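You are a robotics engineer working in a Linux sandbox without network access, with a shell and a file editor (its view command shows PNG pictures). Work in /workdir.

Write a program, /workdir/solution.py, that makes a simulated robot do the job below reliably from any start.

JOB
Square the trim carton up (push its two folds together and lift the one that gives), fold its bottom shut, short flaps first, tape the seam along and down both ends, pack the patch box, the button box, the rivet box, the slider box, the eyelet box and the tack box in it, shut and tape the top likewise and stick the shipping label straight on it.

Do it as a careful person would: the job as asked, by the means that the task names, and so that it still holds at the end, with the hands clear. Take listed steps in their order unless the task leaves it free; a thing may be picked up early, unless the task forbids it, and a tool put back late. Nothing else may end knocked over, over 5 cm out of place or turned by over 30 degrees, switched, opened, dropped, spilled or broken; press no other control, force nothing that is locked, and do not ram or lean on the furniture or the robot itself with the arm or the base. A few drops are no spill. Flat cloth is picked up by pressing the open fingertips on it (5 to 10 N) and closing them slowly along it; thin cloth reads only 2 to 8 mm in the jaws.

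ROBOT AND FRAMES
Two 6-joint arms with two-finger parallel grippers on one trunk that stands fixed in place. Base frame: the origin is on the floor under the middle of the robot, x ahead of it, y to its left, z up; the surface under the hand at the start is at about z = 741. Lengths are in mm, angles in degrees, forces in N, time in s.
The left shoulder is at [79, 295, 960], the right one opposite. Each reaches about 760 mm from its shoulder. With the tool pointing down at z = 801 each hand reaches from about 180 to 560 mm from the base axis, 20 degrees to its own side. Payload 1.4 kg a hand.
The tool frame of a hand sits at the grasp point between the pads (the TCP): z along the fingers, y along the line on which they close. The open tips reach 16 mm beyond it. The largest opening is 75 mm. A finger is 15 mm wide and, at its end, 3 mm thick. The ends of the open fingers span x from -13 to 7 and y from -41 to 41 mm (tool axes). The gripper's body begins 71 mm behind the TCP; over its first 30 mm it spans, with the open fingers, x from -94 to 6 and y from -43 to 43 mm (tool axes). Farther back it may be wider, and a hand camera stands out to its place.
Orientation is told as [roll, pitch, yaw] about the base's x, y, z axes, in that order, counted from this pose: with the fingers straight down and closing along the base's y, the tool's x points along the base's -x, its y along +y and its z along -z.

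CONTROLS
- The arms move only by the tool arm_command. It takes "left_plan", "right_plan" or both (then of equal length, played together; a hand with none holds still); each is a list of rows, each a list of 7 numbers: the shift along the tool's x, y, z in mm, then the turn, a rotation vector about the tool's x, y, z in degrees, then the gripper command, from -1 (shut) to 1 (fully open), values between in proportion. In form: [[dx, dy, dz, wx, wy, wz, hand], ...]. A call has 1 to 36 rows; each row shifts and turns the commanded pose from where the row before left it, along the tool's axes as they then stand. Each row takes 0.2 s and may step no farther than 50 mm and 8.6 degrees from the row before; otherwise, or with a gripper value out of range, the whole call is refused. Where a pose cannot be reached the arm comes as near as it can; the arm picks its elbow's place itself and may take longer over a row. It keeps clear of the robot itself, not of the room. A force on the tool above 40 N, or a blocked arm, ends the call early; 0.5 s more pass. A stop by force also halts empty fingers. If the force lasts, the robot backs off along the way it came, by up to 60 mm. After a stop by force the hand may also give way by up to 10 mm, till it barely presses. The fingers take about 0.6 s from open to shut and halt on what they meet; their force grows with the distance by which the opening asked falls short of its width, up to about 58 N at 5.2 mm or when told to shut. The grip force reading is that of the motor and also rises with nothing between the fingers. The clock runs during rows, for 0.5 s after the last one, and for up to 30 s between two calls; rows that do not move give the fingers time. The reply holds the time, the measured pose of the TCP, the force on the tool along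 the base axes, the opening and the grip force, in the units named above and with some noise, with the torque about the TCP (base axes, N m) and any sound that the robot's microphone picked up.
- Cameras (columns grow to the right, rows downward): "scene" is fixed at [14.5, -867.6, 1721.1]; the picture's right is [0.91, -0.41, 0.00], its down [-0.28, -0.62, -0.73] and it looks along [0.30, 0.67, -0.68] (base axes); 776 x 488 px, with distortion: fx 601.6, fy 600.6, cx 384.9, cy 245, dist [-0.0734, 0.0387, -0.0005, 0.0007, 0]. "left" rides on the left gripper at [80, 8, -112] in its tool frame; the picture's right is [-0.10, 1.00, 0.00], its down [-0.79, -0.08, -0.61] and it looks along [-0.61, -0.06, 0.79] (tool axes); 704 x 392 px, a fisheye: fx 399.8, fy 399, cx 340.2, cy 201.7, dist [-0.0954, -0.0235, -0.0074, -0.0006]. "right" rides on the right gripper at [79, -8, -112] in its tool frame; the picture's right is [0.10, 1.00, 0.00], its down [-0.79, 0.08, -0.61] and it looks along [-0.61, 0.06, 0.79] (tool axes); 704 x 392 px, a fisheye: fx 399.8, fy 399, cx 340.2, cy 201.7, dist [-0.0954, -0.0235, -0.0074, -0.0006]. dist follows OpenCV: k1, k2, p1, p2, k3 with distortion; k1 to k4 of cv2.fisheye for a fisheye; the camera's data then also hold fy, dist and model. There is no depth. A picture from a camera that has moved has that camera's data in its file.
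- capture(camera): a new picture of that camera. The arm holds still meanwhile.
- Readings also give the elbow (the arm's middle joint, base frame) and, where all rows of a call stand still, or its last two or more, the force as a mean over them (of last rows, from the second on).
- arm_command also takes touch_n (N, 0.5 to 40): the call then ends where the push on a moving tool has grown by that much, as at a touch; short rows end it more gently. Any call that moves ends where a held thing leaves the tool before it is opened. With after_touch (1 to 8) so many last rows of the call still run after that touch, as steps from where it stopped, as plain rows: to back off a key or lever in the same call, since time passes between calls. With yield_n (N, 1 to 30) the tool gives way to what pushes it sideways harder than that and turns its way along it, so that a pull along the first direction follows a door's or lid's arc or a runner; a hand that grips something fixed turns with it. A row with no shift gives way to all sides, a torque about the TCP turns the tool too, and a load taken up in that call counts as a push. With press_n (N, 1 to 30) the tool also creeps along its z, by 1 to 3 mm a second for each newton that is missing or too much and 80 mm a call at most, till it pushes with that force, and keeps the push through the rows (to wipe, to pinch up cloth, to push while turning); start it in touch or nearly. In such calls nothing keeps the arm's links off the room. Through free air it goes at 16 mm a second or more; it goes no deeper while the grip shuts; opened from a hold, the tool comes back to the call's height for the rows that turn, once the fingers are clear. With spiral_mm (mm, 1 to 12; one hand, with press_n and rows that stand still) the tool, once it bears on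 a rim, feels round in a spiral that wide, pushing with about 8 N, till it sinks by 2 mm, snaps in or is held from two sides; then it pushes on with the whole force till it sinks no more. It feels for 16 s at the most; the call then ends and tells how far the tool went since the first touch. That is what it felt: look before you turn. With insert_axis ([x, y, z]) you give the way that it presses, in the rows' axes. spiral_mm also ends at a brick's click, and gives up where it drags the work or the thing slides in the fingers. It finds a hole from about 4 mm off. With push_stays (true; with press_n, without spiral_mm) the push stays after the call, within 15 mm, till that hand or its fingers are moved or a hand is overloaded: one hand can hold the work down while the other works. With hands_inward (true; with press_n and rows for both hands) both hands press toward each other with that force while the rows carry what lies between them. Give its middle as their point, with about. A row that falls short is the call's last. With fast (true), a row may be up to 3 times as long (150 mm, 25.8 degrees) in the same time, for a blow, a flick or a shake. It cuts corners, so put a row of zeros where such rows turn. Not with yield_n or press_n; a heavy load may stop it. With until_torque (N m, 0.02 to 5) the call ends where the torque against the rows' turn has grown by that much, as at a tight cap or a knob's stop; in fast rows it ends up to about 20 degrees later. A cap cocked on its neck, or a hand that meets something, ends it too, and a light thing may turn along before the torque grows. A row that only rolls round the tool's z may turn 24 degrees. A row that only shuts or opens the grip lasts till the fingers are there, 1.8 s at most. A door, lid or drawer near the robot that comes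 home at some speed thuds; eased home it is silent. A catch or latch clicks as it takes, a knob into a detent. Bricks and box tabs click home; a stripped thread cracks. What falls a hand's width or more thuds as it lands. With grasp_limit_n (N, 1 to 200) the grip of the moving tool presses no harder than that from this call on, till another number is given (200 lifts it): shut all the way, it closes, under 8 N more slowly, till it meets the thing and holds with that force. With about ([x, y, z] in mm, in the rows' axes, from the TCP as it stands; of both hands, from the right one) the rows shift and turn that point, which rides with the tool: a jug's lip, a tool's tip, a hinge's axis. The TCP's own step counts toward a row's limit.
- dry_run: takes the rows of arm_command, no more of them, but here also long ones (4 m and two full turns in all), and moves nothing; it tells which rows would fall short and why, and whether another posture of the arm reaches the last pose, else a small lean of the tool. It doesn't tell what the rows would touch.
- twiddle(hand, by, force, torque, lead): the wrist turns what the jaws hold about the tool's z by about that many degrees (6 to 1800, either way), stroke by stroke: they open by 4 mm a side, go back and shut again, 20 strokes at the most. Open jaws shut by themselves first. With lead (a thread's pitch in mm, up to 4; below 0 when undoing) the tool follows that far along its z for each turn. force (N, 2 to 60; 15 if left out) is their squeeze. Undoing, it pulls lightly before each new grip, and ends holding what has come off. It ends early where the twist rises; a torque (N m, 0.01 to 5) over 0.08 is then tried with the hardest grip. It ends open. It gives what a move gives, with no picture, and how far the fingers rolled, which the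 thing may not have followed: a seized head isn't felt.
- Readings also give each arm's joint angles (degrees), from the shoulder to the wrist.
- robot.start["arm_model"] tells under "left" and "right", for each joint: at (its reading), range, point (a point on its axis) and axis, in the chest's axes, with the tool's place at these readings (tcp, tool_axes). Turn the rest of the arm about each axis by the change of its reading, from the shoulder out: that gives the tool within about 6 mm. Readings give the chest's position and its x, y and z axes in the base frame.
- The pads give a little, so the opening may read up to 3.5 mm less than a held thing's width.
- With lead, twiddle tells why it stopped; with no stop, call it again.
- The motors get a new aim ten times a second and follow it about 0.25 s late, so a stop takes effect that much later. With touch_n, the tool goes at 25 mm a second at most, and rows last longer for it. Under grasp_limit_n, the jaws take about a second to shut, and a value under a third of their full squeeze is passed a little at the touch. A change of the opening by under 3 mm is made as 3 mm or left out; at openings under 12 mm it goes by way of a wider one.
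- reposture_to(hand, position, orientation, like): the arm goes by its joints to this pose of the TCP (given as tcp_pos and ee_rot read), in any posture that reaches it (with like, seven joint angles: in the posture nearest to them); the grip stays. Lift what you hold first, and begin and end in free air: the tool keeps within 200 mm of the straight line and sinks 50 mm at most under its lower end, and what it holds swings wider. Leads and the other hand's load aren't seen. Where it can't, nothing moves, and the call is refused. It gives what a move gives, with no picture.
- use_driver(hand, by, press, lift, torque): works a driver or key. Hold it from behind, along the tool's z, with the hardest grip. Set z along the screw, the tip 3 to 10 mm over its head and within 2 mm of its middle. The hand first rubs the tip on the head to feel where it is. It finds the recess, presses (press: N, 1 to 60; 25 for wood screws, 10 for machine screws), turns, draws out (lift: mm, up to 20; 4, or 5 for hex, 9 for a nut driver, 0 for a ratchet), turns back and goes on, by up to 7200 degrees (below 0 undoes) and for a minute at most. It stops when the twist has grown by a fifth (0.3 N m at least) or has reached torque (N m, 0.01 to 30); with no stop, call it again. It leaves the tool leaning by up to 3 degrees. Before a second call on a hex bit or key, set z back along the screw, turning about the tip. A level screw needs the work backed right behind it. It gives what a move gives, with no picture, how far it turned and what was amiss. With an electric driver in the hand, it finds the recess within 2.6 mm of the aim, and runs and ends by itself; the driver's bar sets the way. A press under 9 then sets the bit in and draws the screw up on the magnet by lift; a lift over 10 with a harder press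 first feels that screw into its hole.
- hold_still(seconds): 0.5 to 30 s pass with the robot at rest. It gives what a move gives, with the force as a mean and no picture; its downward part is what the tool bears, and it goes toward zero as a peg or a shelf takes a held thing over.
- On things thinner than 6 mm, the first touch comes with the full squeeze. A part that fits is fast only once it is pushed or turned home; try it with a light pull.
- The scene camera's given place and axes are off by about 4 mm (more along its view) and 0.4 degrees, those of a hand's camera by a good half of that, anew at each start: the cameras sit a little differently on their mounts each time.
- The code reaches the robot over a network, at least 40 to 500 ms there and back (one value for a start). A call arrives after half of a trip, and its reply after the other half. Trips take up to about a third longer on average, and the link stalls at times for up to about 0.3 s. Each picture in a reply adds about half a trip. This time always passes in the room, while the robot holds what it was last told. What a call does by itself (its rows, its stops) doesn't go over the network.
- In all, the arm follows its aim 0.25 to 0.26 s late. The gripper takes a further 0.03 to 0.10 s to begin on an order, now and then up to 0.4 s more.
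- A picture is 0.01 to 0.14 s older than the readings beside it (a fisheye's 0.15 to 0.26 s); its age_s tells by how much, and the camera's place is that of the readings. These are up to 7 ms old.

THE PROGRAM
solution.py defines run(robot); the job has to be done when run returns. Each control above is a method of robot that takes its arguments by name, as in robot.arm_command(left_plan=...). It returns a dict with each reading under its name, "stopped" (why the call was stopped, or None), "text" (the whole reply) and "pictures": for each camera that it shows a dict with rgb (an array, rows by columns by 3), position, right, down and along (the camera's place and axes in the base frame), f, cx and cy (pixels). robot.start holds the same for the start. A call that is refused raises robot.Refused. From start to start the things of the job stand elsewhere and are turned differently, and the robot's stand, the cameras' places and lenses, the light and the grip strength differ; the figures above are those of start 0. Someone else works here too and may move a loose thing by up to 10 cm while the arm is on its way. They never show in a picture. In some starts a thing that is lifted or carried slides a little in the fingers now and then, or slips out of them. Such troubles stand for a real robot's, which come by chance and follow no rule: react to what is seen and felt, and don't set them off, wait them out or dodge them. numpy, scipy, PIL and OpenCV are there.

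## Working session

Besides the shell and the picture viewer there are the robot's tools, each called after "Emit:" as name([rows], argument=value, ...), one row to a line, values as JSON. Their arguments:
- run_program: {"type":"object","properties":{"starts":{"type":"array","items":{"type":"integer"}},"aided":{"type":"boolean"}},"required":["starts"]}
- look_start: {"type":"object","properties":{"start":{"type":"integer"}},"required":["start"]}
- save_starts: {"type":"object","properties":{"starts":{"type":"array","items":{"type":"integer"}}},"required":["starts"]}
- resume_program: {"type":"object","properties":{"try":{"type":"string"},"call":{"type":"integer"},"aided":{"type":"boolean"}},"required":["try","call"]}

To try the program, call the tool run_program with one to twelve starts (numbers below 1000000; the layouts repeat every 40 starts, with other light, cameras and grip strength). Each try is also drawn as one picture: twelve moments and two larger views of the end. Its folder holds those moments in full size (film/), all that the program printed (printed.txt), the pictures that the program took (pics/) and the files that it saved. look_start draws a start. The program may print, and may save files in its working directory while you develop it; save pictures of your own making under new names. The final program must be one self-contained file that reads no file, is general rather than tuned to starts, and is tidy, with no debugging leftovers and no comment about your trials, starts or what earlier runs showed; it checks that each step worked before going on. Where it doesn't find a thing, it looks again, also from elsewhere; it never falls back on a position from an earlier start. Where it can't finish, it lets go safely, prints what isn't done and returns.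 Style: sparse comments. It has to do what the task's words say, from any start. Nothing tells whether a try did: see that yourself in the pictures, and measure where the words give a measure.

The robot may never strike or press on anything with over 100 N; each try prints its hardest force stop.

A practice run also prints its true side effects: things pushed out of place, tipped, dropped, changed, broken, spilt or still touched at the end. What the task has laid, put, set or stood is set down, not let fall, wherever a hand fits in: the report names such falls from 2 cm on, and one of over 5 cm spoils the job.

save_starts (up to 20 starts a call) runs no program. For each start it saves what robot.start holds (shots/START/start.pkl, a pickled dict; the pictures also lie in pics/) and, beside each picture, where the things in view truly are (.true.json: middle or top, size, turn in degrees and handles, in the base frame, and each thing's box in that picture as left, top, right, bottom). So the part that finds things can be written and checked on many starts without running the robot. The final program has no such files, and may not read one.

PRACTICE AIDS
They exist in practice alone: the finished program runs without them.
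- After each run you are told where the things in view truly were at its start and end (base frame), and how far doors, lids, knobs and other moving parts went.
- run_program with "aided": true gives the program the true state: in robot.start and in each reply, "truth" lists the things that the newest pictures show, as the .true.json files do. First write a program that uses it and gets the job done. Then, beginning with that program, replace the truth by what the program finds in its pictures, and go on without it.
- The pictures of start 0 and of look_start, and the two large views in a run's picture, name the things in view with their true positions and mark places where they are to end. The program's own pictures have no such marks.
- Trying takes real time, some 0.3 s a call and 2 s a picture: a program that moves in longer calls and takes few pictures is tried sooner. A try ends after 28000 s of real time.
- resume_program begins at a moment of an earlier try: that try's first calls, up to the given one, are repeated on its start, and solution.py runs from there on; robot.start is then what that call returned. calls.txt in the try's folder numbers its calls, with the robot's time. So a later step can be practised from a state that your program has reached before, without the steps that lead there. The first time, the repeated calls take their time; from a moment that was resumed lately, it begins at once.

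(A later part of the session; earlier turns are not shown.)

```bash
cd /workdir; cat devlib.py mk.py t1.py t2.py t3.py; cat lg.sh vw.py allmock.sh report.sh tmp/ed.py tmp/env.py tmp/lib.py
```

```text
# ======== dev only
import json, pickle, base64, traceback, time as _time
np.set_printoptions(suppress=True, linewidth=200, precision=1)
_LOG = open("log.txt", "w")
_print = print
def print(*a):
    _print(*a, file=_LOG, flush=True)
def I(v):
    return ",".join("%d" % round(x) for x in np.ravel(v))
KNOWN = ("taken","stopped","text","pictures","truth","time_s","chest position","chest axes")
REC = None
def freeze(job):
    a = job.arms
    d = {k: (type(v).__name__, dict(vars(v))) if type(v).__name__ in ("Carton", "Table") else ("", v) for k, v in vars(job).items() if k != "arms"}
    return base64.b64encode(pickle.dumps((d, a.error, a.weight, a.load, a.room, a.slack))).decode()
def thaw(job, text):
    a = job.arms; fixed = {k: a.room[k] for k in ("fixed", "table")}
    d, a.error, a.weight, a.load, a.room, a.slack = pickle.loads(base64.b64decode(text)); a.room.update(fixed)
    for k, (cls, v) in d.items():
        if cls: o = object.__new__(globals()[cls]); o.__dict__.update(v); v = o
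        setattr(job, k, v)
class Rec:
    def __init__(self, r):
        global REC; REC = self
        self._r, self.n, self.job = r, RESUME["n"] if RESUME else 0, None
        self.start, self.Refused = r.start, r.Refused
        self.mock = hasattr(type(r), "mock"); self.heard = []
        self.f = open("state.txt", "w"); self.cur = {t["name"]: t for t in r.start.get("truth", [])}; self.truth = dict(self.cur)
        if RESUME: self.start.update({k: v for k, v in RESUME["last"].items() if k not in r.start})
        self.start.setdefault("arm_model", MODEL); self.start.setdefault("chest position", [0, 0, 960])
    def write(self, out={}, stopped=(), step=None):
        a = self.job.arms
        cmd = {s: [a.sent[s][0].tolist(), a.sent[s][1].tolist()] for s in SIDES}
        for s in stopped: cmd[s] = [out[s + "_tcp_pos"], rpy(*out[s + "_ee_rot"]).tolist()]
        last = {k: v for k, v in {**a.last, **out}.items() if k.startswith(SIDES) or k == "time_s"}
        if not self.mock: self.f.write(json.dumps({"n": self.n, "step": step, "cmd": cmd, "grip": a.grip, "last": last, "job": freeze(self.job)}) + "\n"); self.f.flush()
    def __getattr__(self, name):
        def call(**kw):
            out = getattr(self._r, name)(**kw); self.n += 1
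            if name == "capture": self.cur = {t["name"]: t for t in out.get("truth", [])}; self.truth.update(self.cur)
            if out.get("stopped"): print("  STOP #%d" % self.n, out["stopped"][:150])
            for k in out:
                if "out of reach" in k: print("  SHORT #%d" % self.n, k[:5], str(out[k])[:200])
                if k not in KNOWN and not k.startswith("stop") and not k.startswith(SIDES) and not str(out[k]).replace("rip", "").strip(", ") == "": print("  KEY #%d" % self.n, k, str(out[k])[:200])
            self.write(out, [s for s in SIDES if out.get("stopped") and s + "_plan" in kw])
            return out
        return call
def mkjob(robot):
    r = Rec(robot); job = r.job = Job(r); a = job.arms
    if r.mock: robot.a, robot.rec = a, r
    if RESUME:
        a.sent = {s: (np.array(v[0]), np.array(v[1])) for s, v in RESUME["cmd"].items()}; a.grip = RESUME["grip"]
        if "job" in RESUME: thaw(job, RESUME["job"])
        else: a.error, a.weight, a.load, _ = pickle.loads(base64.b64decode(RESUME["mem"]))["_arms"]
        a.correct(a.error)
    return job
def play(job, first, last=99):
    for k, (what, step) in enumerate(steps(job)):
        if first <= k <= last:
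            t = _time.time()
            try: step()
            except Exception as e:
                if REC.mock: raise
                print("FAILED #%d" % REC.n, repr(e), ">".join("%s:%d" % (f.name, f.lineno) for f in traceback.extract_tb(e.__traceback__)[1:])); job.arms.picture("scene"); return False
            REC.write(step=k)
            print("== %d %s: call %d, t=%.0f (real %.0f)" % (k, what, REC.n, job.arms.last["time_s"], _time.time() - t))
    return True
_picture = Arms.picture
def picture(self, camera):
    cam = _picture(self, camera); cam.truth, cam.n = dict(REC.cur), REC.n; return cam
Arms.picture = picture
def keep(kind, views, *args):
    if REC.mock: return
    vs = [{**vars(v), "rgb": cv2.imencode(".png", v.rgb)[1]} for v in views]
    args = [("Carton", vars(x)) if isinstance(x, Carton) else x for x in args]
    pickle.dump((kind, [{k: x for k, x in v.items() if k in ("rgb","p","R","f","c","k","fish","h","w","side","joints","mount","robot","truth","n")} for v in vs], args), open("see_%03d_%s.pkl" % (REC.n, kind), "wb"))
def seen(views):
    return {n: t for v in views for n, t in v.truth.items()}
def note(text, job=None, *frame, roller=None, cams=(), clamp=None):
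    if job and not REC.mock:
        a = job.arms; C = job.carton
        if frame:
            pivot, right = frame
            for s in SIDES: pt = TIP if s == "left" or a.grip[s] < 0 else Squaring.PUSHER; P = a.point(s, pt) - pivot; F = a.force(s, pt); text += " | %s u%d h%d F %d,%d" % (s[0], P @ right, P[2], F @ right, F[2])
        if clamp:
            for s in SIDES: text += " | %s %s F %s" % (s[0], I(a.point(s, TIP)), I(a.force(s, TIP)))
        if roller is not None:
            text += " at %s F %s w %.1f" % (I((a.point("right", roller) - C.top()) @ C.R), I(a.force("right", roller) @ C.R), a.width("right"))
        for c in cams: keep("note", [a.picture(c)], text, C, job.gun_held)
        if SPY and not cams: a.picture("scene")
        if cams or SPY:
            K = true_carton(REC.cur, C); text += "  >" + (show(K) if K else "?")
            if text.startswith("packed"): text += "".join("\n     %s %s %s" % (n, I((V(*t["centre"]) - K.centre) @ K.R), t["tilt"]) for n, t in REC.cur.items() if n in BOXES and n not in job.boxes and K)
    print("#%d" % REC.n, text)
SPY = False
def true_carton(T, like):
    """The true carton, labelled as near as possible to the carton 'like'."""
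    names = ("front", "left", "back", "right")
    g = [v["now"] if "back" not in k else 180 - v["now"] for k, v in T.items() if k.endswith("wall") and k.startswith("trim")]
    g = g[0] if g else 90
    d = V(-cos(g), sin(g), 0) * 86.5
    L = {"front": -d, "back": d, "left": V(-121.5, 0, 0), "right": V(121.5, 0, 0)}
    d = V(cos(g), sin(g), 0) * 86.5; L["front"], L["back"] = -d, d
    A, B, W = [], [], []
    for n, t in T.items():
        k = n.split()
        if n == "trim carton": A.append(L["front"]); B.append(t["centre"])
        elif n.startswith("trim carton") and k[-1] == "wall": A.append(L[k[2]]); B.append(t["centre"])
        elif n.startswith("trim carton") and k[-1] == "flap":
            A.append(L[k[2]] + EZ * (50.5 if k[2] in ("front", "back") else 47) * (1 if k[3] == "top" else -1)); B.append(t["pivot"])
    if len(A) < 3: return None
    A, B = np.array(A, float), np.array(B, float)
    best = None
    for sx in (1, -1):
        A2 = A * V(sx, 1, 1)
        r, e = Rot.align_vectors(B - B.mean(0), A2 - A2.mean(0))
        if best is None or e < best[0] - 1 or (sx == HAND and e < best[0] + 1): best = (e, r.as_matrix(), A2, sx)
    e, R, A2, sx = best
    c = B.mean(0) - R @ A2.mean(0)
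    S = max((np.diag(s) for s in ((1, 1, 1), (-1, -1, 1), (1, -1, -1), (-1, 1, -1))), key=lambda S: np.trace(like.R.T @ R @ S))
    g = g if sx == 1 else 180 - g
    out = Carton(c, R @ S, g if S[2, 2] > 0 else 180 - g, like.flaps)
    for i, o in enumerate((-EY, EX, EY, -EX)):
        o = S @ o
        nm = "front" if o[1] < -.5 else "back" if o[1] > .5 else "right" if o[0] * sx > 0 else "left"
        for k, top in ((i, S[2, 2] > 0), (i + 4, S[2, 2] < 0)):
            t = T.get("trim carton %s %s flap" % (nm, "top" if top else "bottom"))
            if t: out.flaps[k] = t["now"]
    out.err = e
    return out
HAND = 1
def show(C):
    return "C %s yaw %.0f up %s sh %.0f fl %s|%s" % (I(C.centre), C.yaw, I(C.R[2] * 100), C.shear, I(C.flaps[:4]), I(C.flaps[4:]))

def level(C):
    up = np.argmax(np.abs(C.R[2])); axis = np.cross(C.R[:, up] * np.sign(C.R[2, up]), EZ)
    R = from_rotvec(np.degrees(axis)) @ C.R
    return Carton(C.centre, R, C.shear, C.flaps)
LAYOUT = dict(edge=[560,677,569,472,425,655,533,518,504,598,562,554,457,612,497,432,482,500,587,475], foot=[685,660,730,680,660,770,690,690,630,640,700,585,675,745,615,665,640,680,655,655],
  label=[(613,-339),(567,-272),(538,-352),(643,-463),(528,-514),(582,-309),(523,-462),(516,-414),(450,-415),(571,-299),(529,-416),(449,-405),(498,-456),(558,-303),(450,-465),(540,-513),(483,-465),(671,-459),(516,-362),(580,-399)])
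class TrueTable:
    def __init__(self, views):
        T = seen(views); keep("survey", views)
        k = int(np.argmin(np.linalg.norm(V(*LAYOUT["label"]) - T["shipping label"]["centre"][:2], axis=1)))
        self.edge = LAYOUT["edge"][k] - 12
        self.leaflet = [block((LAYOUT["foot"][k] + 100 + 28 * i, self.edge - 590, TABLE + 40 + 80 * i), (100, 220, 40)) for i in range(3)]
    def holds(self, P): return bool(P[:, 1].max() < self.edge and P[:, 0].min() > 235 and P[:, 1].min() > self.edge - 1330)
def true_fit_carton(views, guess):
    keep("carton", views, guess)
    C = guess if REC.mock else true_carton(seen(views), guess)
    if C is None: print("   carton not seen"); return guess
    if not REC.mock: print("   #%d" % REC.n, show(C), " off", I(C.centre - guess.centre), "%.0f" % (C.yaw - guess.yaw))
    return level(C)
def true_find_flat_carton(views):
    T = seen(views); t = T.get("trim carton") or {"centre": [415, -97, 743], "yaw": -113}; R = lying(t["yaw"] + 90)
    C = Carton((0, 0, 0), R, 2).rested(V(*t["centre"]) - R[:, 0] * SHORT, R)
    return C if REC.mock else level(true_carton(T, C))
def true_find_label(views):
    t = seen(views)["shipping label"]; return V(*t["centre"]), rz(wrap(t["yaw"] + 90, 180) + 180)
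def true_find_gun(views, guess=None):
    T = seen(views); t = T.get("red tape gun")
    if t is None and guess: print("   gun not seen"); return guess
    if t is None: t = {"yaw": -5, "handles": [[T["shipping label"]["centre"][0] * 0.6 + 70, max(-670, T["shipping label"]["centre"][1] - 200), 769]]}
    G = rz(t["yaw"]); out = V(*t["handles"][0]) + G @ V(65, 0, 0), G
    if not REC.mock: print("   gun", I(out[0]), t["yaw"], t.get("tilt"), guess and I(out[0] - guess[0]))
    return out
def true_fit_gun(views, guess):
    keep("gun", views, guess); return guess if REC.mock else true_find_gun(views, guess)
def true_find_box(views, name):
    t = seen(views).get(name)
    if len(views) == 1: keep("search", views, name); print("   search", name, t and (t["centre"], t["tilt"]))
    return t and box_at(name, *t["centre"][:2], t["yaw"])
def true_fit_box(views, name, guess):
    keep("box", views, name, guess); t = seen(views).get(name)
    if REC.mock or not t: return guess
    yaw = heading(guess[1][:, 0]); out = box_at(name, *t["centre"][:2], yaw + wrap(t["yaw"] - yaw, 180))
    print("   %s off %s %.0f tilt %s" % (name, I(out[0] - guess[0]), wrap(t["yaw"] - yaw, 180), t["tilt"])); return out
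if STUBS:
    Table = TrueTable; Table.__name__ = "Table"
    for _n in "fit_carton find_flat_carton find_label find_gun fit_gun find_box fit_box".split(): globals()[_n] = globals()["true_" + _n]
MODEL = {'left': {'at': [14.68, 11.43, 0.0, 97.04, 71.39, 90.0, 14.83], 'range': [[-148.0, 173.0], [-88.0, 118.0], [0.0, 0.0], [2.0, 175.0], [-88.0, 88.0], [2.0, 178.0], [-118.0, 118.0]], 'point': [[60.0, 300.0, -40.9], [79.3, 294.9, 0.0], [79.3, 294.9, 0.0], [130.0, 281.6, 258.8], [373.1, 217.9, 238.0], [411.5, 207.9, 164.1], [373.4, 217.9, 128.7]], 'axis': [[0.0, 0.0, -1.0], [0.2535, 0.9673, 0.0], [0.0, 0.0, 0.0], [0.2535, 0.9673, 0.0], [0.2535, 0.9673, 0.0], [0.9673, -0.2535, 0.0024], [-0.0023, 0.0007, 1.0]], 'slides': [False, False, False, False, False, False, False], 'tcp': [329.7, 217.7, -2.4], 'tool_axes': [[-1.0, -0.0025, -0.0023], [-0.0025, 1.0, -0.0007], [0.0023, -0.0007, -1.0]]}, 'right': {'at': [44.82, 18.21, 0.0, 88.3, 73.09, 90.15, 44.75], 'range': [[-148.0, 173.0], [-88.0, 118.0], [0.0, 0.0], [2.0, 175.0], [-88.0, 88.0], [2.0, 178.0], [-118.0, 118.0]], 'point': [[60.0, -300.0, -40.9], [74.2, -285.9, 0.0], [74.2, -285.9, 0.0], [132.7, -227.7, 250.8], [311.4, -50.2, 238.7], [339.8, -22.0, 165.0], [312.0, -49.7, 129.4]], 'axis': [[0.0, 0.0, 1.0], [-0.7049, 0.7093, 0.0], [0.0, 0.0, 0.0], [-0.7049, 0.7093, 0.0], [-0.7049, 0.7093, 0.0], [-0.7093, -0.7049, -0.0071], [0.0069, 0.0031, -1.0]], 'slides': [False, False, False, False, False, False, False], 'tcp': [268.9, -49.3, -1.9], 'tool_axes': [[-1.0, -0.0012, -0.0069], [-0.0012, 1.0, 0.0031], [0.0069, 0.0031, -1.0]]}}
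CAL = {7: {'left': [-0.17, -0.04, -0.04, 3.93, -2.53, 6.23, 18.86, 10.68, -0.77, -0.96, -2.91, -1.42, -0.02, -0.05, 0.01], 'right': [0.37, -0.13, 0.49, -2.89, 1.5, 2.14, -4.93, 2.52, 8.0, 0.22, -0.99, -1.1, -0.01, 0.21, 0.02]}, 0: {'left': [0.39, -0.18, 0.08, 1.65, 0.78, -1.22, 10.36, -0.88, 0.05, 1.8, 1.4, 0.62, 0.08, -0.03, -0.0], 'right': [-0.25, -0.31, 0.45, 2.87, -0.54, -3.35, 16.4, 1.17, 1.84, 3.49, -2.03, -3.09, 0.21, -0.13, 0.01]}, 3: {'left': [0.01, -0.2, 0.03, 1.8, -0.18, 1.53, 10.63, 1.57, 1.6, -0.51, -1.45, 3.03, 0.01, 0.17, 0.01], 'right': [0.01, 0.33, 0.35, 0.39, -0.08, 1.91, 8.74, -2.2, 8.93, 1.74, 0.23, -3.52, 0.07, 0.12, -0.01]}, 12: {'left': [-0.34, -0.18, -0.38, -5.17, -1.56, -2.31, -21.37, 1.66, 3.42, -0.27, 0.84, -2.52, 0.08, 0.22, -0.02], 'right': [0.46, -0.71, 1.07, 4.68, 1.31, 0.37, 25.62, 2.5, 4.3, -1.1, 0.17, 1.53, 0.07, -0.43, -0.0]}}
def inspect(job, top=True):
    a, C = job.arms, job.carton
    for s, way in (("left", 1), ("right", -1)):
        at = C.top() + C.seam * way * 123 - EZ * 40; best = None
        for d, h, side, spin in itertools.product((140, 100, 60), (110, 170), (0, 60, -60, 120), (0, 40, -40, 80, -80, 120, -120)):
            q = a.gaze(s, at + C.seam * way * d + EZ * h + C.across * side, at, spin)
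            if q is not None and a.kin[s].margin(q) > 5 and a.clearance({OTHER[s]: a.aim(OTHER[s]), s: q}, [s]) > 15: best = q; break
        if best is not None:
            a.travel(still=2, grip=OPEN, **{s: best}); keep("inspect", [a.picture(s)], C, way); a.travel(**{s: WATCH})
"""mk.py test.py [try call]: builds solution.py and runs it on the mock."""
import sys, json, os, glob, traceback, time
R = None
if len(sys.argv) > 2:
    d = glob.glob("/workdir/runs/%s*" % sys.argv[2])[0]
    key = ("step", int(sys.argv[3][1:])) if sys.argv[3][0] == "s" else ("n", int(sys.argv[3]))
    R = [x for x in map(json.loads, open(d + "/state.txt")) if x.get(key[0]) == key[1]][-1]
    R.pop("truth", None); print("resume", d.split("/")[-1], R["n"]); os.environ.setdefault("S", str(int(d.split("start")[-1]) % 20))
src = "".join(open(f).read() for f in sorted(glob.glob("/workdir/src/*.py"))) + "\nRESUME = %r\nSTUBS = %r\n" % (R, not os.environ.get("SEE")) + open("devlib.py").read() + open(sys.argv[1]).read()
if not os.environ.get("DRY"): open("solution.py", "w").write(src)
if os.environ.get("NOMOCK"): compile(src, "s", "exec"); sys.exit()
os.makedirs("tmp/mock%s" % os.environ.get("S", ""), exist_ok=True); os.chdir("tmp/mock%s" % os.environ.get("S", ""))
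open("built.py", "w").write(src)
M = {}
exec(compile(src, os.getcwd() + "/built.py", "exec"), M)
M["fit_errors"] = lambda kin, views: {s: M["np"].zeros(15) for s in M["SIDES"]}
if os.environ.get("SEE"): exec("Table = TrueTable\nfor _n in 'fit_carton find_flat_carton find_label find_gun fit_gun find_box fit_box'.split(): globals()[_n] = globals()['true_' + _n]", M)
ZONE = []
_bend = M["Arms"].bend
def bend(self, s, pose, force, point):
    out = _bend(self, s, pose, force, point); q = self.solve(s, *out[:2])
    if q is None or self.kin[s].margin(q) < 1.1: M["print"]("! #%d %s bent to a limit" % (M["REC"].n + 1, s))
    return pose
M["Arms"].bend = bend
import numpy as np, pickle
class Mock:
    mock = True
    class Refused(Exception): pass
    def __init__(s):
        d = pickle.load(open("/workdir/shots/%s/start.pkl" % os.environ.get("S", "7"), "rb"))
        s.start = d; s.t = 0; s.held = {}
        s.kin = {h: M["Kin"](d["arm_model"][h], np.array(d["chest position"])) for h in M["SIDES"]}
        if R: d.update(R["last"])
        s.P = {h: (np.array(d[h + "_tcp_pos"], float), M["rpy"](*d[h + "_ee_rot"])) for h in M["SIDES"]}
        if R and R["cmd"]: s.P = {h: tuple(map(np.array, v)) for h, v in R["cmd"].items()}
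        s.q = {h: s.kin[h].ik(*s.P[h], np.array(d[h + "_joint angles"])[M["Kin"].J])[0] for h in M["SIDES"]}
        s.m = dict(s.q)
        s.w = {h: d[h + "_grip_width"] for h in M["SIDES"]}
        d.update(s.reply())
    def reply(s):
        d = {"stopped": None, "time_s": s.t, "text": ""}
        for h in M["SIDES"]:
            p, Rm = s.kin[h].chain(s.m[h])[:2]
            d.update({h + "_tcp_pos": p.tolist(), h + "_ee_rot": M["to_rpy"](Rm).tolist(), h + "_force": [0,0,0], h + "_finger_force": 0, h + "_torque": [0,0,0], h + "_grip_width": s.w[h], h + "_joint angles": np.insert(s.q[h], 2, 0).tolist()})
        return d
    def arm_command(s, left_plan=None, right_plan=None, **kw):
        plans = {h: r for h, r in (("left", left_plan), ("right", right_plan)) if r}
        low = {}; a = s.a
        def note(k, v, lim):
            if v < lim: low[k] = min(low.get(k, 99), round(v))
        for i in range(len(left_plan or right_plan)):
            for h, rows in plans.items():
                r = rows[i]
                assert np.linalg.norm(r[:3]) <= 50 and np.linalg.norm(r[3:6]) <= 8.6, r
                p, Rm = s.P[h]
                s.P[h] = p + Rm @ r[:3], Rm @ M["from_rotvec"](r[3:6]); s.w[h] = max(round(37.5 * (r[6] + 1)), s.held.get(h, 0))
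                if r[6] > -1: s.held[h] = 0
                elif "grasp_limit_n" in kw:
                    near = [b for b in s.rec.job.boxes.values() if np.linalg.norm(b[0] - p) < 35]
                    s.held[h] = 2 * near[0][2][np.abs(Rm[:, 1] @ near[0][1]).argmax()] if near else 21.8 if h == "right" else 2.5
                s.q[h] = s.kin[h].ik(*s.P[h], s.q[h])[0]
                s.m[h] = np.clip(s.m[h], s.q[h] - M["SLACK"], s.q[h] + M["SLACK"])
                note(h[0] + ":joint", s.kin[h].margin(s.q[h]), 5)
            B = {h: a.spheres(h, a.true(h, s.m[h]) + a.droop(h, s.q[h])) for h in M["SIDES"]}
            def lab(h, k):
                n = len(B[h][0]); nl = len(a.load[h]); nf = n - 15 - nl - 17
                return "finger" if k < nf else "body" if k < nf + 12 else "wrist" if k < nf + 14 else "cam" if k < nf + 17 else "load" if k < n - 15 else "arm"
            for h in plans:
                P, r = B[h]
                ZONE.extend((s.rec.n, *x[:2], t) for x, t in zip(P[:-2], r) if x[2] - t < 790)
                for g, boxes in a.room.items():
                    for j, (c, Rb, half) in enumerate(boxes):
                        d = np.linalg.norm(np.maximum(np.abs((P[:-2] - c) @ Rb) - half, 0), axis=1) - r[:-2]
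                        for k in np.where(d < 8)[0]:
                            if (lab(h, k) not in ("finger", "load") or g != "carton" or d[k] < -9 and lab(h, k) == "load") and (lab(h, k), g) not in (("load", "table"), ("finger", "table")): note("%s:%s-%s%d" % (h[0], lab(h, k), g, j), d[k], 8)
                note(h[0] + ":self", (M["cdist"](P[:-13], P[-6:]) - r[:-13, None] - r[-6:]).min(), 15)
            d = M["cdist"](B["left"][0], B["right"][0]) - B["left"][1][:, None] - B["right"][1]
            i, j = np.unravel_index(d.argmin(), d.shape); note(lab("left", i) + "/" + lab("right", j), d.min(), 18)
            for h, dd in zip(M["SIDES"], (d, d.T)): dd[len(dd) - 15 - len(a.load[h]):len(dd) - 15] = 999
            i, j = np.unravel_index(d.argmin(), d.shape); note("guard:" + lab("left", i) + "/" + lab("right", j), d.min(), 56)
        if low: M["print"]("!", "#%d" % (s.rec.n + 1), " ".join("%s=%d" % kv for kv in low.items()))
        s.t += 0.2 * len(left_plan or right_plan) + 0.8
        return s.reply()
    def hold_still(s, seconds): return s.reply()
    def capture(s, camera): return {"pictures": s.start["pictures"], "truth": [t for c in ("scene", "left", "right") for t in json.load(open("/workdir/shots/%s/pics/000_%s.true.json" % (os.environ.get("S", "7"), c)))["things"]]}
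t0 = time.time()
try:
    m = Mock(); M["run"](m); print("mock ok, %.0f s (cpu %.0f)" % (m.t, time.time() - t0))
except Exception:
    print("after call", m.rec.n, "".join(l for l in traceback.format_exc().splitlines(True)[-19:] if "^^" not in l and "~~" not in l).replace(os.getcwd(), ""))
np.save("zone.npy", np.array(ZONE))
print("".join(l for l in open("log.txt") if l.startswith(("!", "==")) or os.environ.get("V")))
def run(robot):
    play(mkjob(robot), 0)
def run(robot):
    global SPY
    job = mkjob(robot)
    for k in range(RESUME["step"] + 1 if RESUME else 0, 20):
        SPY = k in (5, 6, 7, 11, 12)
        if not play(job, k, k): return
def tl(job, text, cams=("right", "left")):
    for c in cams: job.arms.picture(c)
    t = REC.cur.get("shipping label"); print("#%d" % REC.n, text, t and {k: v for k, v in t.items() if k not in ("name", "box")}, I(job.arms.point("right", TIP)), job.arms.width("right"))
def run(robot):
    job = mkjob(robot); a = job.arms
    c, R = job.label
    a.room["feeder"] = [block(V(*c[:2], TABLE + 36) - R[:, 0] * 61, (55, 55, 36), R)]
    g = label_grip(job.label, 15, 25)
    out = lambda d, up=0: (g[0] + R[:, 0] * d + EZ * up, g[1])
    a.travel(right=out(50), grip=opening(30), still=2)
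    for eye in (V(470, -230, 880), V(450, -200, 900), V(450, -150, 920)):
        q = next((q for q in (a.gaze("left", eye, c, spin) for spin in (0, 30, -30, 60, -60, 90, -90)) if q is not None and a.clearance({"left": q, "right": a.aim("right")}, ["left"]) > 15), None)
        if q is not None: a.travel(left=q, still=2); break
    a.reach("right", out(25), 3)
    a.reach("right", g, 2)
    tl(job, "around")
    a.jaws("right", SHUT, grasp_limit_n=200)
    tl(job, "shut")
    a.go(right=out(4, 12), step=4)
    tl(job, "up")
    a.go(right=out(15, 30), step=6)
    tl(job, "off")
    a.go(right=out(40, 60), step=12)
    tl(job, "away", ("right", "left", "scene"))
#!/bin/bash
# lg.sh run start from-regex [to-regex]
sed -n "/$3/,/${4:-zzzz}/p" /workdir/runs/$1_start$2/log.txt | sed 's/ fl 0,0,0,0|0,0,0,0//' | cut -c1-${W:-150}
"""vw.py run cols scale [x0,y0,x1,y1 crop for scene] [indices]: montage of the run's pictures"""
import sys,glob,cv2,numpy as np
d=glob.glob('/workdir/runs/%03d_*'%int(sys.argv[1].split(':')[0]))
d=[x for x in d if ':' not in sys.argv[1] or x.endswith('start'+sys.argv[1].split(':')[1])][0]
cols,sc=int(sys.argv[2]),float(sys.argv[3])
fs=sorted(glob.glob(d+'/pics/*.png'),key=lambda f:int(f.split('/')[-1].split('_')[0]))
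crop=eval(sys.argv[4]) if len(sys.argv)>4 else None
if len(sys.argv)>5:
    sel=sys.argv[5]
    fs=[f for f in fs if sel in f] if sel.isalpha() else [fs[i] for i in eval('['+sel+']')]
ims=[]
for f in fs:
    i=cv2.imread(f); s=sc
    if crop and 'scene' in f: i=i[crop[1]:crop[3],crop[0]:crop[2]]
    elif crop: s=sc*(crop[2]-crop[0])/i.shape[1]
    i=cv2.resize((255*(i/255.)**.75).astype(np.uint8),None,fx=s,fy=s,interpolation=cv2.INTER_CUBIC if s>1 else cv2.INTER_AREA)
    cv2.putText(i,f.split('/')[-1][:-4],(4,14),0,0.45,(0,255,255),1); ims.append(i)
h=max(i.shape[0] for i in ims); w=max(i.shape[1] for i in ims)
ims=[np.pad(i,((0,h-i.shape[0]+2),(0,w-i.shape[1]+2),(0,0))) for i in ims]
while len(ims)%cols: ims.append(ims[0]*0)
cv2.imwrite('/workdir/tmp/m.png',np.vstack([np.hstack(ims[k:k+cols]) for k in range(0,len(ims),cols)]))
#!/bin/bash
# allmock.sh "starts"
for s in $1; do echo $s; done | xargs -P 2 -I{} sh -c 'V=1 DRY=1 S={} OMP_NUM_THREADS=1 OPENBLAS_NUM_THREADS=1 python3 mk.py t1.py > tmp/mock_{}.txt 2>&1'
#!/bin/bash
for s in $1; do f=tmp/mock_$s.txt; echo "-- $s: $(grep -E 'mock ok|Failed|Error' $f | tail -1) $(grep -E ', in [a-z_]+$' $f | sed 's/.*in //' | tail -n +4 | tr '\n' '>') sh$(grep -c ' shift ' $f) $(grep 'flat carton' $f | sed 's/.*to //') $(grep "clamp \[" $f | sed 's/.*\(\[.*\]\).*/\1/' | tr -d '.\n')"; grep '^!' $f | grep -v -E "${3:-zzz}" | head -${2:-3} | cut -c1-120; done
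def sub(f,a,b):
    f='/workdir/'+f; s=open(f).read(); assert s.count(a)==1,(f,a,s.count(a)); open(f,'w').write(s.replace(a,b))
def between(f,a,z,b):
    """replace from the start of a up to (not including) z"""
    f='/workdir/'+f; s=open(f).read(); assert s.count(a)==1,(f,a,s.count(a)); i=s.index(a); j=s.index(z,i+1) if z else len(s); open(f,'w').write(s[:i]+b+s[j:])
import sys,os
os.chdir('/workdir/tmp')
src="".join(open(f).read() for f in sorted(__import__('glob').glob("/workdir/src/*.py")))+"\nRESUME=None\nSTUBS=True\n"+open('/workdir/devlib.py').read()
exec(src); print=_print
import glob
class _R:
    mock=True; Refused=Exception
def truth(s):
    return {t['name']:t for c in ('scene','left','right') for t in json.load(open(f'/workdir/shots/{s}/pics/000_{c}.true.json'))['things']}
def world(s):
    r=_R(); r.start=pickle.load(open(f'/workdir/shots/{s}/start.pkl','rb')); job=Job(Rec(r)); v=_R(); v.truth=truth(s); views=[v]
    job.table=Table(views); job.expect(find_flat_carton(views)); job.label,job.gun=find_label(views),find_gun(views)
    job.boxes={n:find_box(views,n) for n in BOXES}; job.aside=float(np.clip(0.35*(job.label[0][1]+400),-10,45))
    job.arms.room.update(feeder=[feeder_block(job.label)],gun=gun_blocks(*job.gun),leaflet=job.table.leaflet); job.mind_boxes(); return job
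def save(f,ims,cols=None):
    if not isinstance(ims,list): ims=[ims]
    cols=cols or len(ims)
    ims=[np.dstack([i]*3) if i.ndim==2 else i for i in ims]
    h=max(i.shape[0] for i in ims); w=max(i.shape[1] for i in ims)
    ims=[np.pad(i,((0,h-i.shape[0]+2),(0,w-i.shape[1]+2),(0,0))) for i in ims]
    while len(ims)%cols: ims.append(ims[0]*0)
    cv2.imwrite(f,np.vstack([np.hstack(ims[k:k+cols]) for k in range(0,len(ims),cols)])[:,:,::-1])
import glob,pickle,json,os,sys
src = "".join(open(f).read() for f in sorted(glob.glob("/workdir/src/*.py")))
exec(src)
np.set_printoptions(suppress=True, linewidth=200, precision=1)
def note(*a,**k): pass
def scene_cam(run, img=None):
    d=glob.glob('/workdir/runs/%s'%run)[0]; j=json.load(open(d+'/pics/000_scene.json'))
    j=j.get('camera',j); j['rgb']=cv2.imread(img or d+'/pics/000_scene.png')[...,::-1].copy(); return Cam(j)
def edges_of(b):
    c,R,h=b; P=[c+R@(h*V(i,j,0)) for i,j in ((1,1),(1,-1),(-1,-1),(-1,1))]; return list(zip(P,P[1:]+P[:1]))
def draw(cam,img,segs,col=(0,255,255),sc=1):
    for a,b in segs:
        uv=(cam.project(np.linspace(a,b,12))+0.5)*sc-0.5; cv2.polylines(img,[np.round(uv*8).astype(np.int32)],False,col,1,cv2.LINE_AA,3)
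    return img
```

```bash
cd /workdir; python3 - <<'E'
import json
for c in ('scene','right'):
    j=json.load(open(f'shots/7/pics/000_{c}.true.json'))
    for t in j['things']:
        if 'label' in t['name'] or 'feed' in t['name'] or 'leaf' in t['name']: print(c,t)
E
ls runs | tail -40; ls runs/060_start7 | head -30; cat tmp/t.py
```

```text
scene {'name': 'shipping label', 'centre': [516.0, -414.0, 815.0], 'size': [76.0, 44.0, 0.0], 'yaw': -85.0, 'tilt': 0, 'foot_top_z': [815.0, 816.0], 'box': [482, 358, 530, 404]}
right {'name': 'shipping label', 'centre': [516.0, -414.0, 815.0], 'size': [76.0, 44.0, 0.0], 'yaw': -85.0, 'tilt': 0, 'foot_top_z': [815.0, 816.0], 'box': [31, 214, 79, 245]}
051_start7
052_start7
053_start7
054_start7
055_start7
056_start0
056_start3
057_start1
057_start18
057_start2
057_start3
057_start5
058_start0
058_start1
058_start18
058_start3
058_start5
058_start7
059_start0
059_start1
059_start10
059_start12
059_start18
059_start3
059_start5
059_start7
060_start0
060_start12
060_start5
060_start7
061_start12
062_start12
063_start12
064_start12
065_start12
066_start12
067_start12
068_start12
069_start12
070_start7
calls.txt
film
film.png
log.txt
pics
printed.txt
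see_030_survey.pkl
see_033_box.pkl
see_045_box.pkl
see_047_box.pkl
see_058_box.pkl
see_060_box.pkl
see_072_box.pkl
see_075_box.pkl
see_085_box.pkl
see_088_box.pkl
see_098_box.pkl
see_120_carton.pkl
see_135_carton.pkl
see_143_carton.pkl
see_151_carton.pkl
see_153_gun.pkl
see_164_gun.pkl
see_181_carton.pkl
see_192_carton.pkl
see_213_carton.pkl
see_215_gun.pkl
see_226_note.pkl
see_285_gun.pkl
see_288_carton.pkl
exec(open('/workdir/tmp/env.py').read())
def label_grip(label, side, pitch, flip):
    centre, R = label
    ahead = rz(side) @ -R[:, 0]
    H = axes(ahead * cos(pitch) - EZ * sin(pitch), np.cross(EZ, ahead) * flip)
    return centre + R @ V(9, 0.3 * side, 0) - H @ TIP, H
SD=list(range(-45,46,15))
for s in (0,1,3,7,8,9,13,15,17):
    job=world(s); a=job.arms; job.boxes={}; job.mind_boxes()
    C=Carton((0,0,0),upright(50),90,[90]*8).rested((405,job.aside-55),upright(50)); job.expect(C)
    c,R=job.label; a.room['feeder']=[block(V(*c[:2],TABLE+36)-R[:,0]*61,(55,55,36),R)]
    with a.supposing(opening(20)):
      for pitch in (25,35):
        row=[]
        for flip in (1,-1):
            for side in SD:
                g=label_grip(job.label,side,pitch,flip)
                row.append(a.ease('right',[g,(g[0]+R[:,0]*40,g[1]),(g[0]+R[:,0]*30+EZ*40,g[1])]))
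        print('L%2d'%s,I(c[:2]),'%3.0f'%heading(-R[:,0]),'p',pitch,' '.join('%3d'%x for x in row[:7]),'|',' '.join('%3d'%x for x in row[7:]))
job=world(7); a=job.arms; job.boxes={}; job.mind_boxes()
for yaw,place in ((50,(405,-55)),(50,(450,-120)),(90,(430,-80)),(20,(420,-40)),(0,(420,0)),(-30,(420,0))):
  C=Carton((0,0,0),upright(yaw),90,[90]*8).rested(place,upright(yaw)); job.expect(C)
  for way in (1,-1):
    for pitch in (35,):
      row=[]
      for flip in (1,-1):
        for side in SD:
            L=(C.top()+C.across*42+EZ*8, np.column_stack([C.seam*way,C.across*way,EZ]))
            g=label_grip(L,side,pitch,flip)
            with a.supposing(opening(10),'carton'): row.append(round(a.ease('right',[g,back(g,40),raised(g,40)])))
      if max(row)>0: print('C %3d %s %2d'%(yaw,place,way),' '.join('%3d'%x for x in row[:7]),'|',' '.join('%3d'%x for x in row[7:]))
```

View /workdir/start0/pics/000_scene.png

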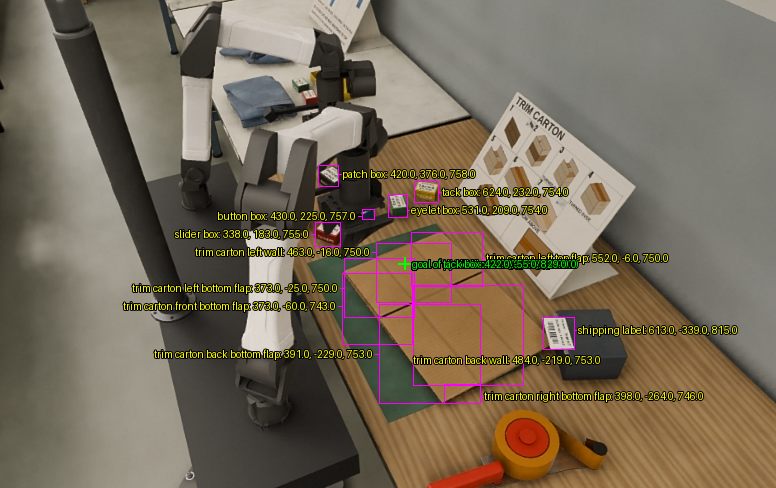

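```bash
cd /workdir; cat > tmp/e.py <<'E'
exec(open('/workdir/tmp/ed.py').read())
between('src/e_grips.py','def label_grip','def nip','''def label_grip(label, side, pitch, flip):
    """One finger over the label's free edge and one under it."""
    centre, R = label
    ahead = turn(R[:, 2], side) @ -R[:, 0]
    H = axes(ahead * cos(pitch) - R[:, 2] * sin(pitch), np.cross(R[:, 2], ahead) * flip)
    return centre + R @ V(9, 0.3 * side, 0) - H @ TIP, H


''')
sub('t3.py','label_grip(job.label, 15, 25)','label_grip(job.label, 15, 25, 1)')
E
python3 tmp/e.py; V=1 python3 mk.py t3.py 060_start7 s0
```

```text
resume 060_start7 30
mock ok, 19 s (cpu 0)
! #33 guard:finger/cam=51
! #34 guard:finger/cam=49
! #35 guard:finger/cam=46
#37 around {'centre': [516.0, -414.0, 815.0], 'size': [76.0, 44.0, 0.0], 'yaw': -85.0, 'tilt': 0, 'foot_top_z': [815.0, 816.0]} 508,-419,815 30
! #38 guard:finger/cam=46
#40 shut {'centre': [516.0, -414.0, 815.0], 'size': [76.0, 44.0, 0.0], 'yaw': -85.0, 'tilt': 0, 'foot_top_z': [815.0, 816.0]} 508,-419,815 21.8
! #41 guard:finger/cam=45
#43 up {'centre': [516.0, -414.0, 815.0], 'size': [76.0, 44.0, 0.0], 'yaw': -85.0, 'tilt': 0, 'foot_top_z': [815.0, 816.0]} 504,-417,823 21.8
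! #44 guard:finger/cam=44
#46 off {'centre': [516.0, -414.0, 815.0], 'size': [76.0, 44.0, 0.0], 'yaw': -85.0, 'tilt': 0, 'foot_top_z': [815.0, 816.0]} 494,-418,841 21.8
! #47 guard:finger/cam=46
#50 away {'centre': [516.0, -414.0, 815.0], 'size': [76.0, 44.0, 0.0], 'yaw': -85.0, 'tilt': 0, 'foot_top_z': [815.0, 816.0]} 469,-421,872 21.8
```

```bash
cd /workdir; sed -i 's/\["left"\]) > 15), None)/["left"]) > 40), None)/' t3.py; sed -i 's/for eye in (V(470, -230, 880), V(450, -200, 900), V(450, -150, 920)):/for eye in (V(520, -240, 870), V(500, -220, 880), V(470, -230, 880), V(450, -200, 900), V(450, -150, 920), V(480,-120,920)):/' t3.py; V=1 python3 mk.py t3.py 060_start7 s0
```

```text
resume 060_start7 30
mock ok, 19 s (cpu 0)
! #34 guard:finger/cam=56
! #35 guard:finger/cam=51
#37 around {'centre': [516.0, -414.0, 815.0], 'size': [76.0, 44.0, 0.0], 'yaw': -85.0, 'tilt': 0, 'foot_top_z': [815.0, 816.0]} 508,-419,815 30
! #38 guard:finger/cam=51
#40 shut {'centre': [516.0, -414.0, 815.0], 'size': [76.0, 44.0, 0.0], 'yaw': -85.0, 'tilt': 0, 'foot_top_z': [815.0, 816.0]} 508,-419,815 21.8
! #41 guard:finger/cam=46
#43 up {'centre': [516.0, -414.0, 815.0], 'size': [76.0, 44.0, 0.0], 'yaw': -85.0, 'tilt': 0, 'foot_top_z': [815.0, 816.0]} 504,-417,823 21.8
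! #44 guard:finger/cam=41
#46 off {'centre': [516.0, -414.0, 815.0], 'size': [76.0, 44.0, 0.0], 'yaw': -85.0, 'tilt': 0, 'foot_top_z': [815.0, 816.0]} 494,-418,841 21.8
! #47 guard:finger/cam=41
#50 away {'centre': [516.0, -414.0, 815.0], 'size': [76.0, 44.0, 0.0], 'yaw': -85.0, 'tilt': 0, 'foot_top_z': [815.0, 816.0]} 469,-421,872 21.8
```

Emit:
resume_program(try="060_start7", call=30, aided=true)

```text
start 7: the program ran to its end; ended at 77 s after 20 calls; force stops 0; side effects: tc label is still touched; picture: runs/071_start7/film.png
truly, at the start (base frame, mm): trim carton middle [406.0, -35.0, 743.0], turned -93.0 degrees; patch box middle [633.0, 15.0, 759.0], turned -124.0 degrees; trim carton inside top [361.0, -33.0, 829.0], turned -93.0 degrees; button box middle [359.0, 185.0, 757.0], turned 148.0 degrees; rivet box middle [633.0, 206.0, 755.0], turned -108.0 degrees; slider box middle [594.0, 301.0, 755.0], turned -48.0 degrees; eyelet box middle [635.0, -131.0, 754.0], turned 81.0 degrees; tack box middle [361.0, 346.0, 754.0], turned 72.0 degrees; shipping label middle [516.0, -414.0, 815.0], turned -85.0 degrees; trim carton front bottom flap middle [312.0, -30.0, 743.0], turned to 0.0 degrees (shut 90.0, open 0.0); trim carton left bottom flap middle [318.0, 5.0, 750.0], turned to 0.0 degrees (shut 90.0, open 0.0); trim carton left wall middle [408.0, 1.0, 750.0], turned to 2.0 degrees (shut 90.0, open 0.0); trim carton back bottom flap middle [305.0, -200.0, 753.0], turned to 0.0 degrees (shut 90.0, open 0.0); trim carton back wall middle [398.0, -204.0, 753.0], turned to 178.0 degrees (shut 90.0, open 0.0); trim carton right bottom flap middle [307.0, -235.0, 746.0], turned to -0.0 degrees (shut 90.0, open 0.0); trim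 carton right wall middle [397.0, -240.0, 746.0], turned to 2.0 degrees (shut 90.0, open 0.0)
truly, at the end (base frame, mm): patch box middle [633.0, 15.0, 759.0], turned -124.0 degrees; button box middle [359.0, 185.0, 757.0], turned 148.0 degrees; rivet box middle [633.0, 206.0, 755.0], turned -108.0 degrees; slider box middle [594.0, 301.0, 755.0], turned -48.0 degrees; eyelet box middle [635.0, -131.0, 754.0], turned 81.0 degrees; tack box middle [361.0, 346.0, 754.0], turned 72.0 degrees; shipping label middle [475.0, -415.0, 877.0], turned -82.0 degrees; trim carton right top flap middle [487.0, -243.0, 746.0], turned to -0.0 degrees (shut 90.0, open 0.0); trim carton right wall middle [397.0, -240.0, 746.0], turned to 2.0 degrees (shut 90.0, open 0.0); trim carton back top flap middle [492.0, -208.0, 753.0], turned to 0.0 degrees (shut 90.0, open 0.0); trim carton back wall middle [398.0, -204.0, 753.0], turned to 178.0 degrees (shut 90.0, open 0.0); label feeder middle [577.0, -408.0, 777.0], turned -85.0 degrees; trim carton back bottom flap middle [305.0, -200.0, 753.0], turned to 0.0 degrees (shut 90.0, open 0.0); red tape gun middle [503.0, -584.0, 769.0], turned 5.0 degrees; trim carton front top flap middle [500.0, -39.0, 743.0], turned to 0.0 degrees (shut 90.0, open 0.0); trim carton left top flap middle [497.0, -3.0, 750.0], turned to 0.0 degrees (shut 90.0, open 0.0)
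truly, parts that move: trim carton front bottom flap turns from 90 (shut) to 0 (open) degrees: 0 at the start, 0 to 0 on the way, 0 at the end; trim carton left bottom flap turns from 90 (shut) to 0 (open) degrees: 0 at the start, 0 to 0 on the way, 0 at the end; trim carton left wall turns from 90 (shut) to 0 (open) degrees: 2 at the start, 2 to 2 on the way, 2 at the end; trim carton back bottom flap turns from 90 (shut) to 0 (open) degrees: 0 at the start, 0 to 0 on the way, 0 at the end; trim carton back wall turns from 90 (shut) to 0 (open) degrees: 178 at the start, 178 to 178 on the way, 178 at the end; trim carton right bottom flap turns from 90 (shut) to 0 (open) degrees: -0 at the start, -0 to -0 on the way, -0 at the end; trim carton right wall turns from 90 (shut) to 0 (open) degrees: 2 at the start, 2 to 2 on the way, 2 at the end; trim carton right top flap turns from 90 (shut) to 0 (open) degrees: -0 at the start, -0 to -0 on the way, -0 at the end
```

```bash
cd /workdir; cat runs/071_start7/log.txt; ls runs/071_start7/pics/*.png; python3 vw.py 71 3 0.8 None
```

```text
#37 around {'centre': [516.0, -414.0, 815.0], 'size': [76.0, 44.0, 0.0], 'yaw': -85.0, 'tilt': 0, 'foot_top_z': [815.0, 816.0]} 507,-420,815 30.4
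#40 shut {'centre': [513.0, -413.0, 821.0], 'size': [76.0, 44.0, 0.0], 'yaw': -83.0, 'tilt': 48, 'foot_top_z': [800.0, 841.0]} 508,-420,815 0.4
#43 up {'centre': [509.0, -411.0, 827.0], 'size': [76.0, 44.0, 0.0], 'yaw': -82.0, 'tilt': 48, 'foot_top_z': [807.0, 848.0]} 504,-419,822 0.4
#46 off {'centre': [499.0, -412.0, 846.0], 'size': [76.0, 44.0, 0.0], 'yaw': -83.0, 'tilt': 47, 'foot_top_z': [826.0, 867.0]} 493,-420,841 0.4
#50 away {'centre': [475.0, -415.0, 877.0], 'size': [76.0, 44.0, 0.0], 'yaw': -82.0, 'tilt': 46, 'foot_top_z': [857.0, 897.0]} 470,-422,872 0.4
runs/071_start7/pics/040_right.png
runs/071_start7/pics/048_right.png
runs/071_start7/pics/049_left.png
runs/071_start7/pics/052_right.png
runs/071_start7/pics/053_left.png
runs/071_start7/pics/055_right.png
runs/071_start7/pics/056_left.png
runs/071_start7/pics/059_right.png
runs/071_start7/pics/060_left.png
runs/071_start7/pics/062_right.png
runs/071_start7/pics/063_left.png
runs/071_start7/pics/064_scene.png
```

View /workdir/tmp/m.png

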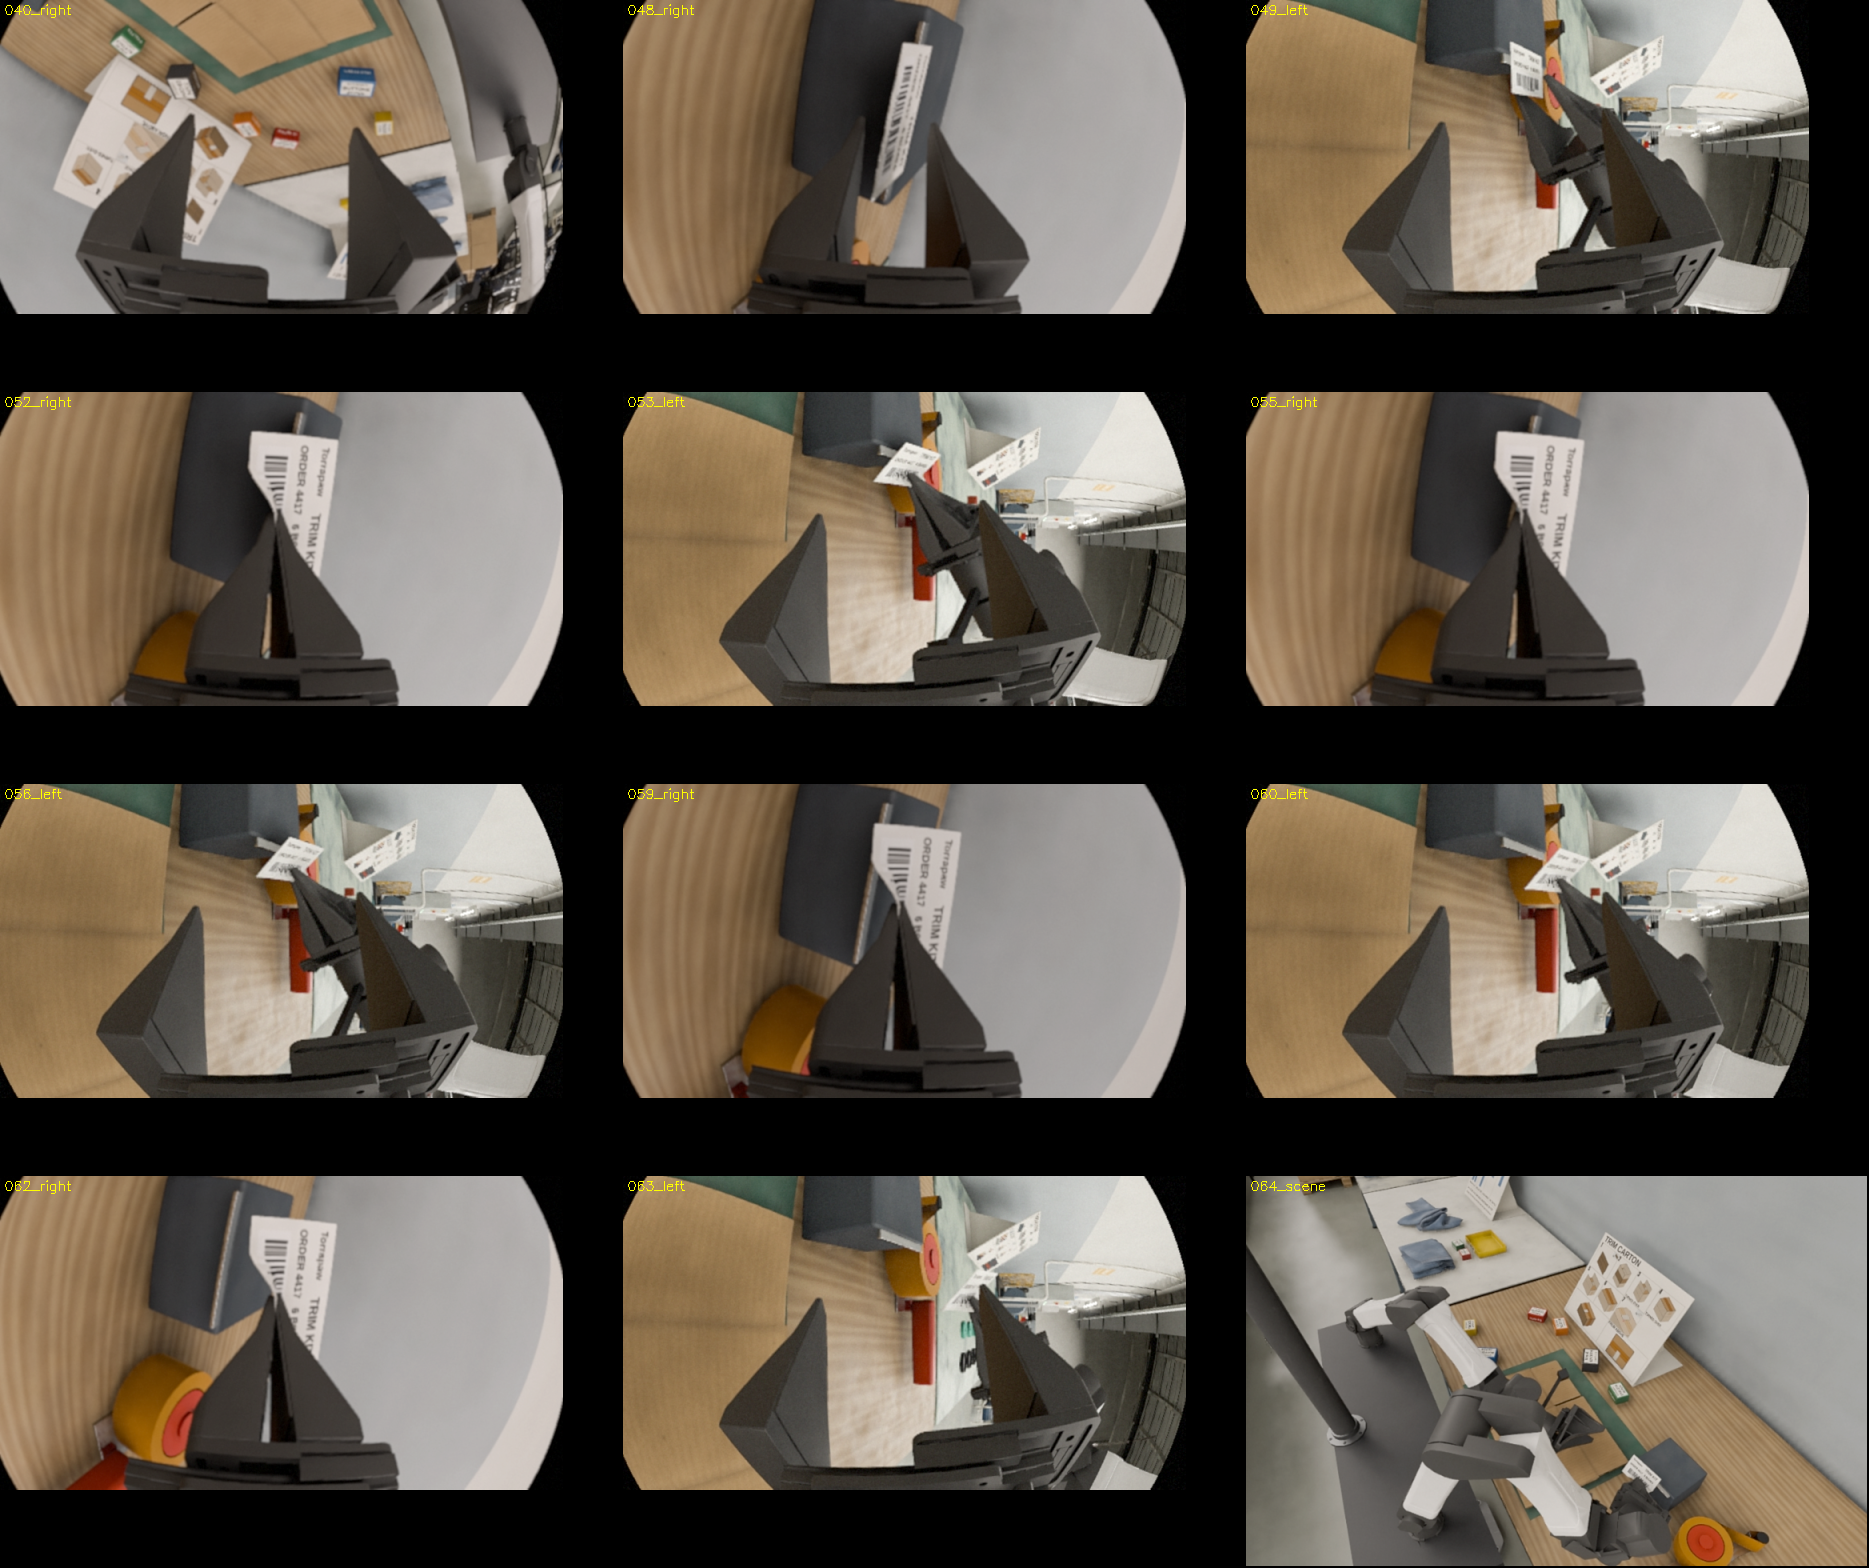

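```bash
cd /workdir; python3 - <<'E'
import cv2,numpy as np
d='runs/071_start7/pics/'
ims=[]
for f,c in (('048_right',(250,20,450,260)),('052_right',(250,20,450,260)),('062_right',(250,20,450,260)),('049_left',(280,10,480,250)),('053_left',(280,10,480,250)),('060_left',(320,10,520,250))):
    i=cv2.imread(d+f+'.png')[c[1]:c[3],c[0]:c[2]]; i=(255*(i/255.)**.7).astype(np.uint8); ims.append(cv2.resize(i,None,fx=2.6,fy=2.6,interpolation=cv2.INTER_CUBIC))
cv2.imwrite('tmp/m.png',np.vstack([np.hstack(ims[:3]),np.hstack(ims[3:])]))
E
```

```text
(no output)
```

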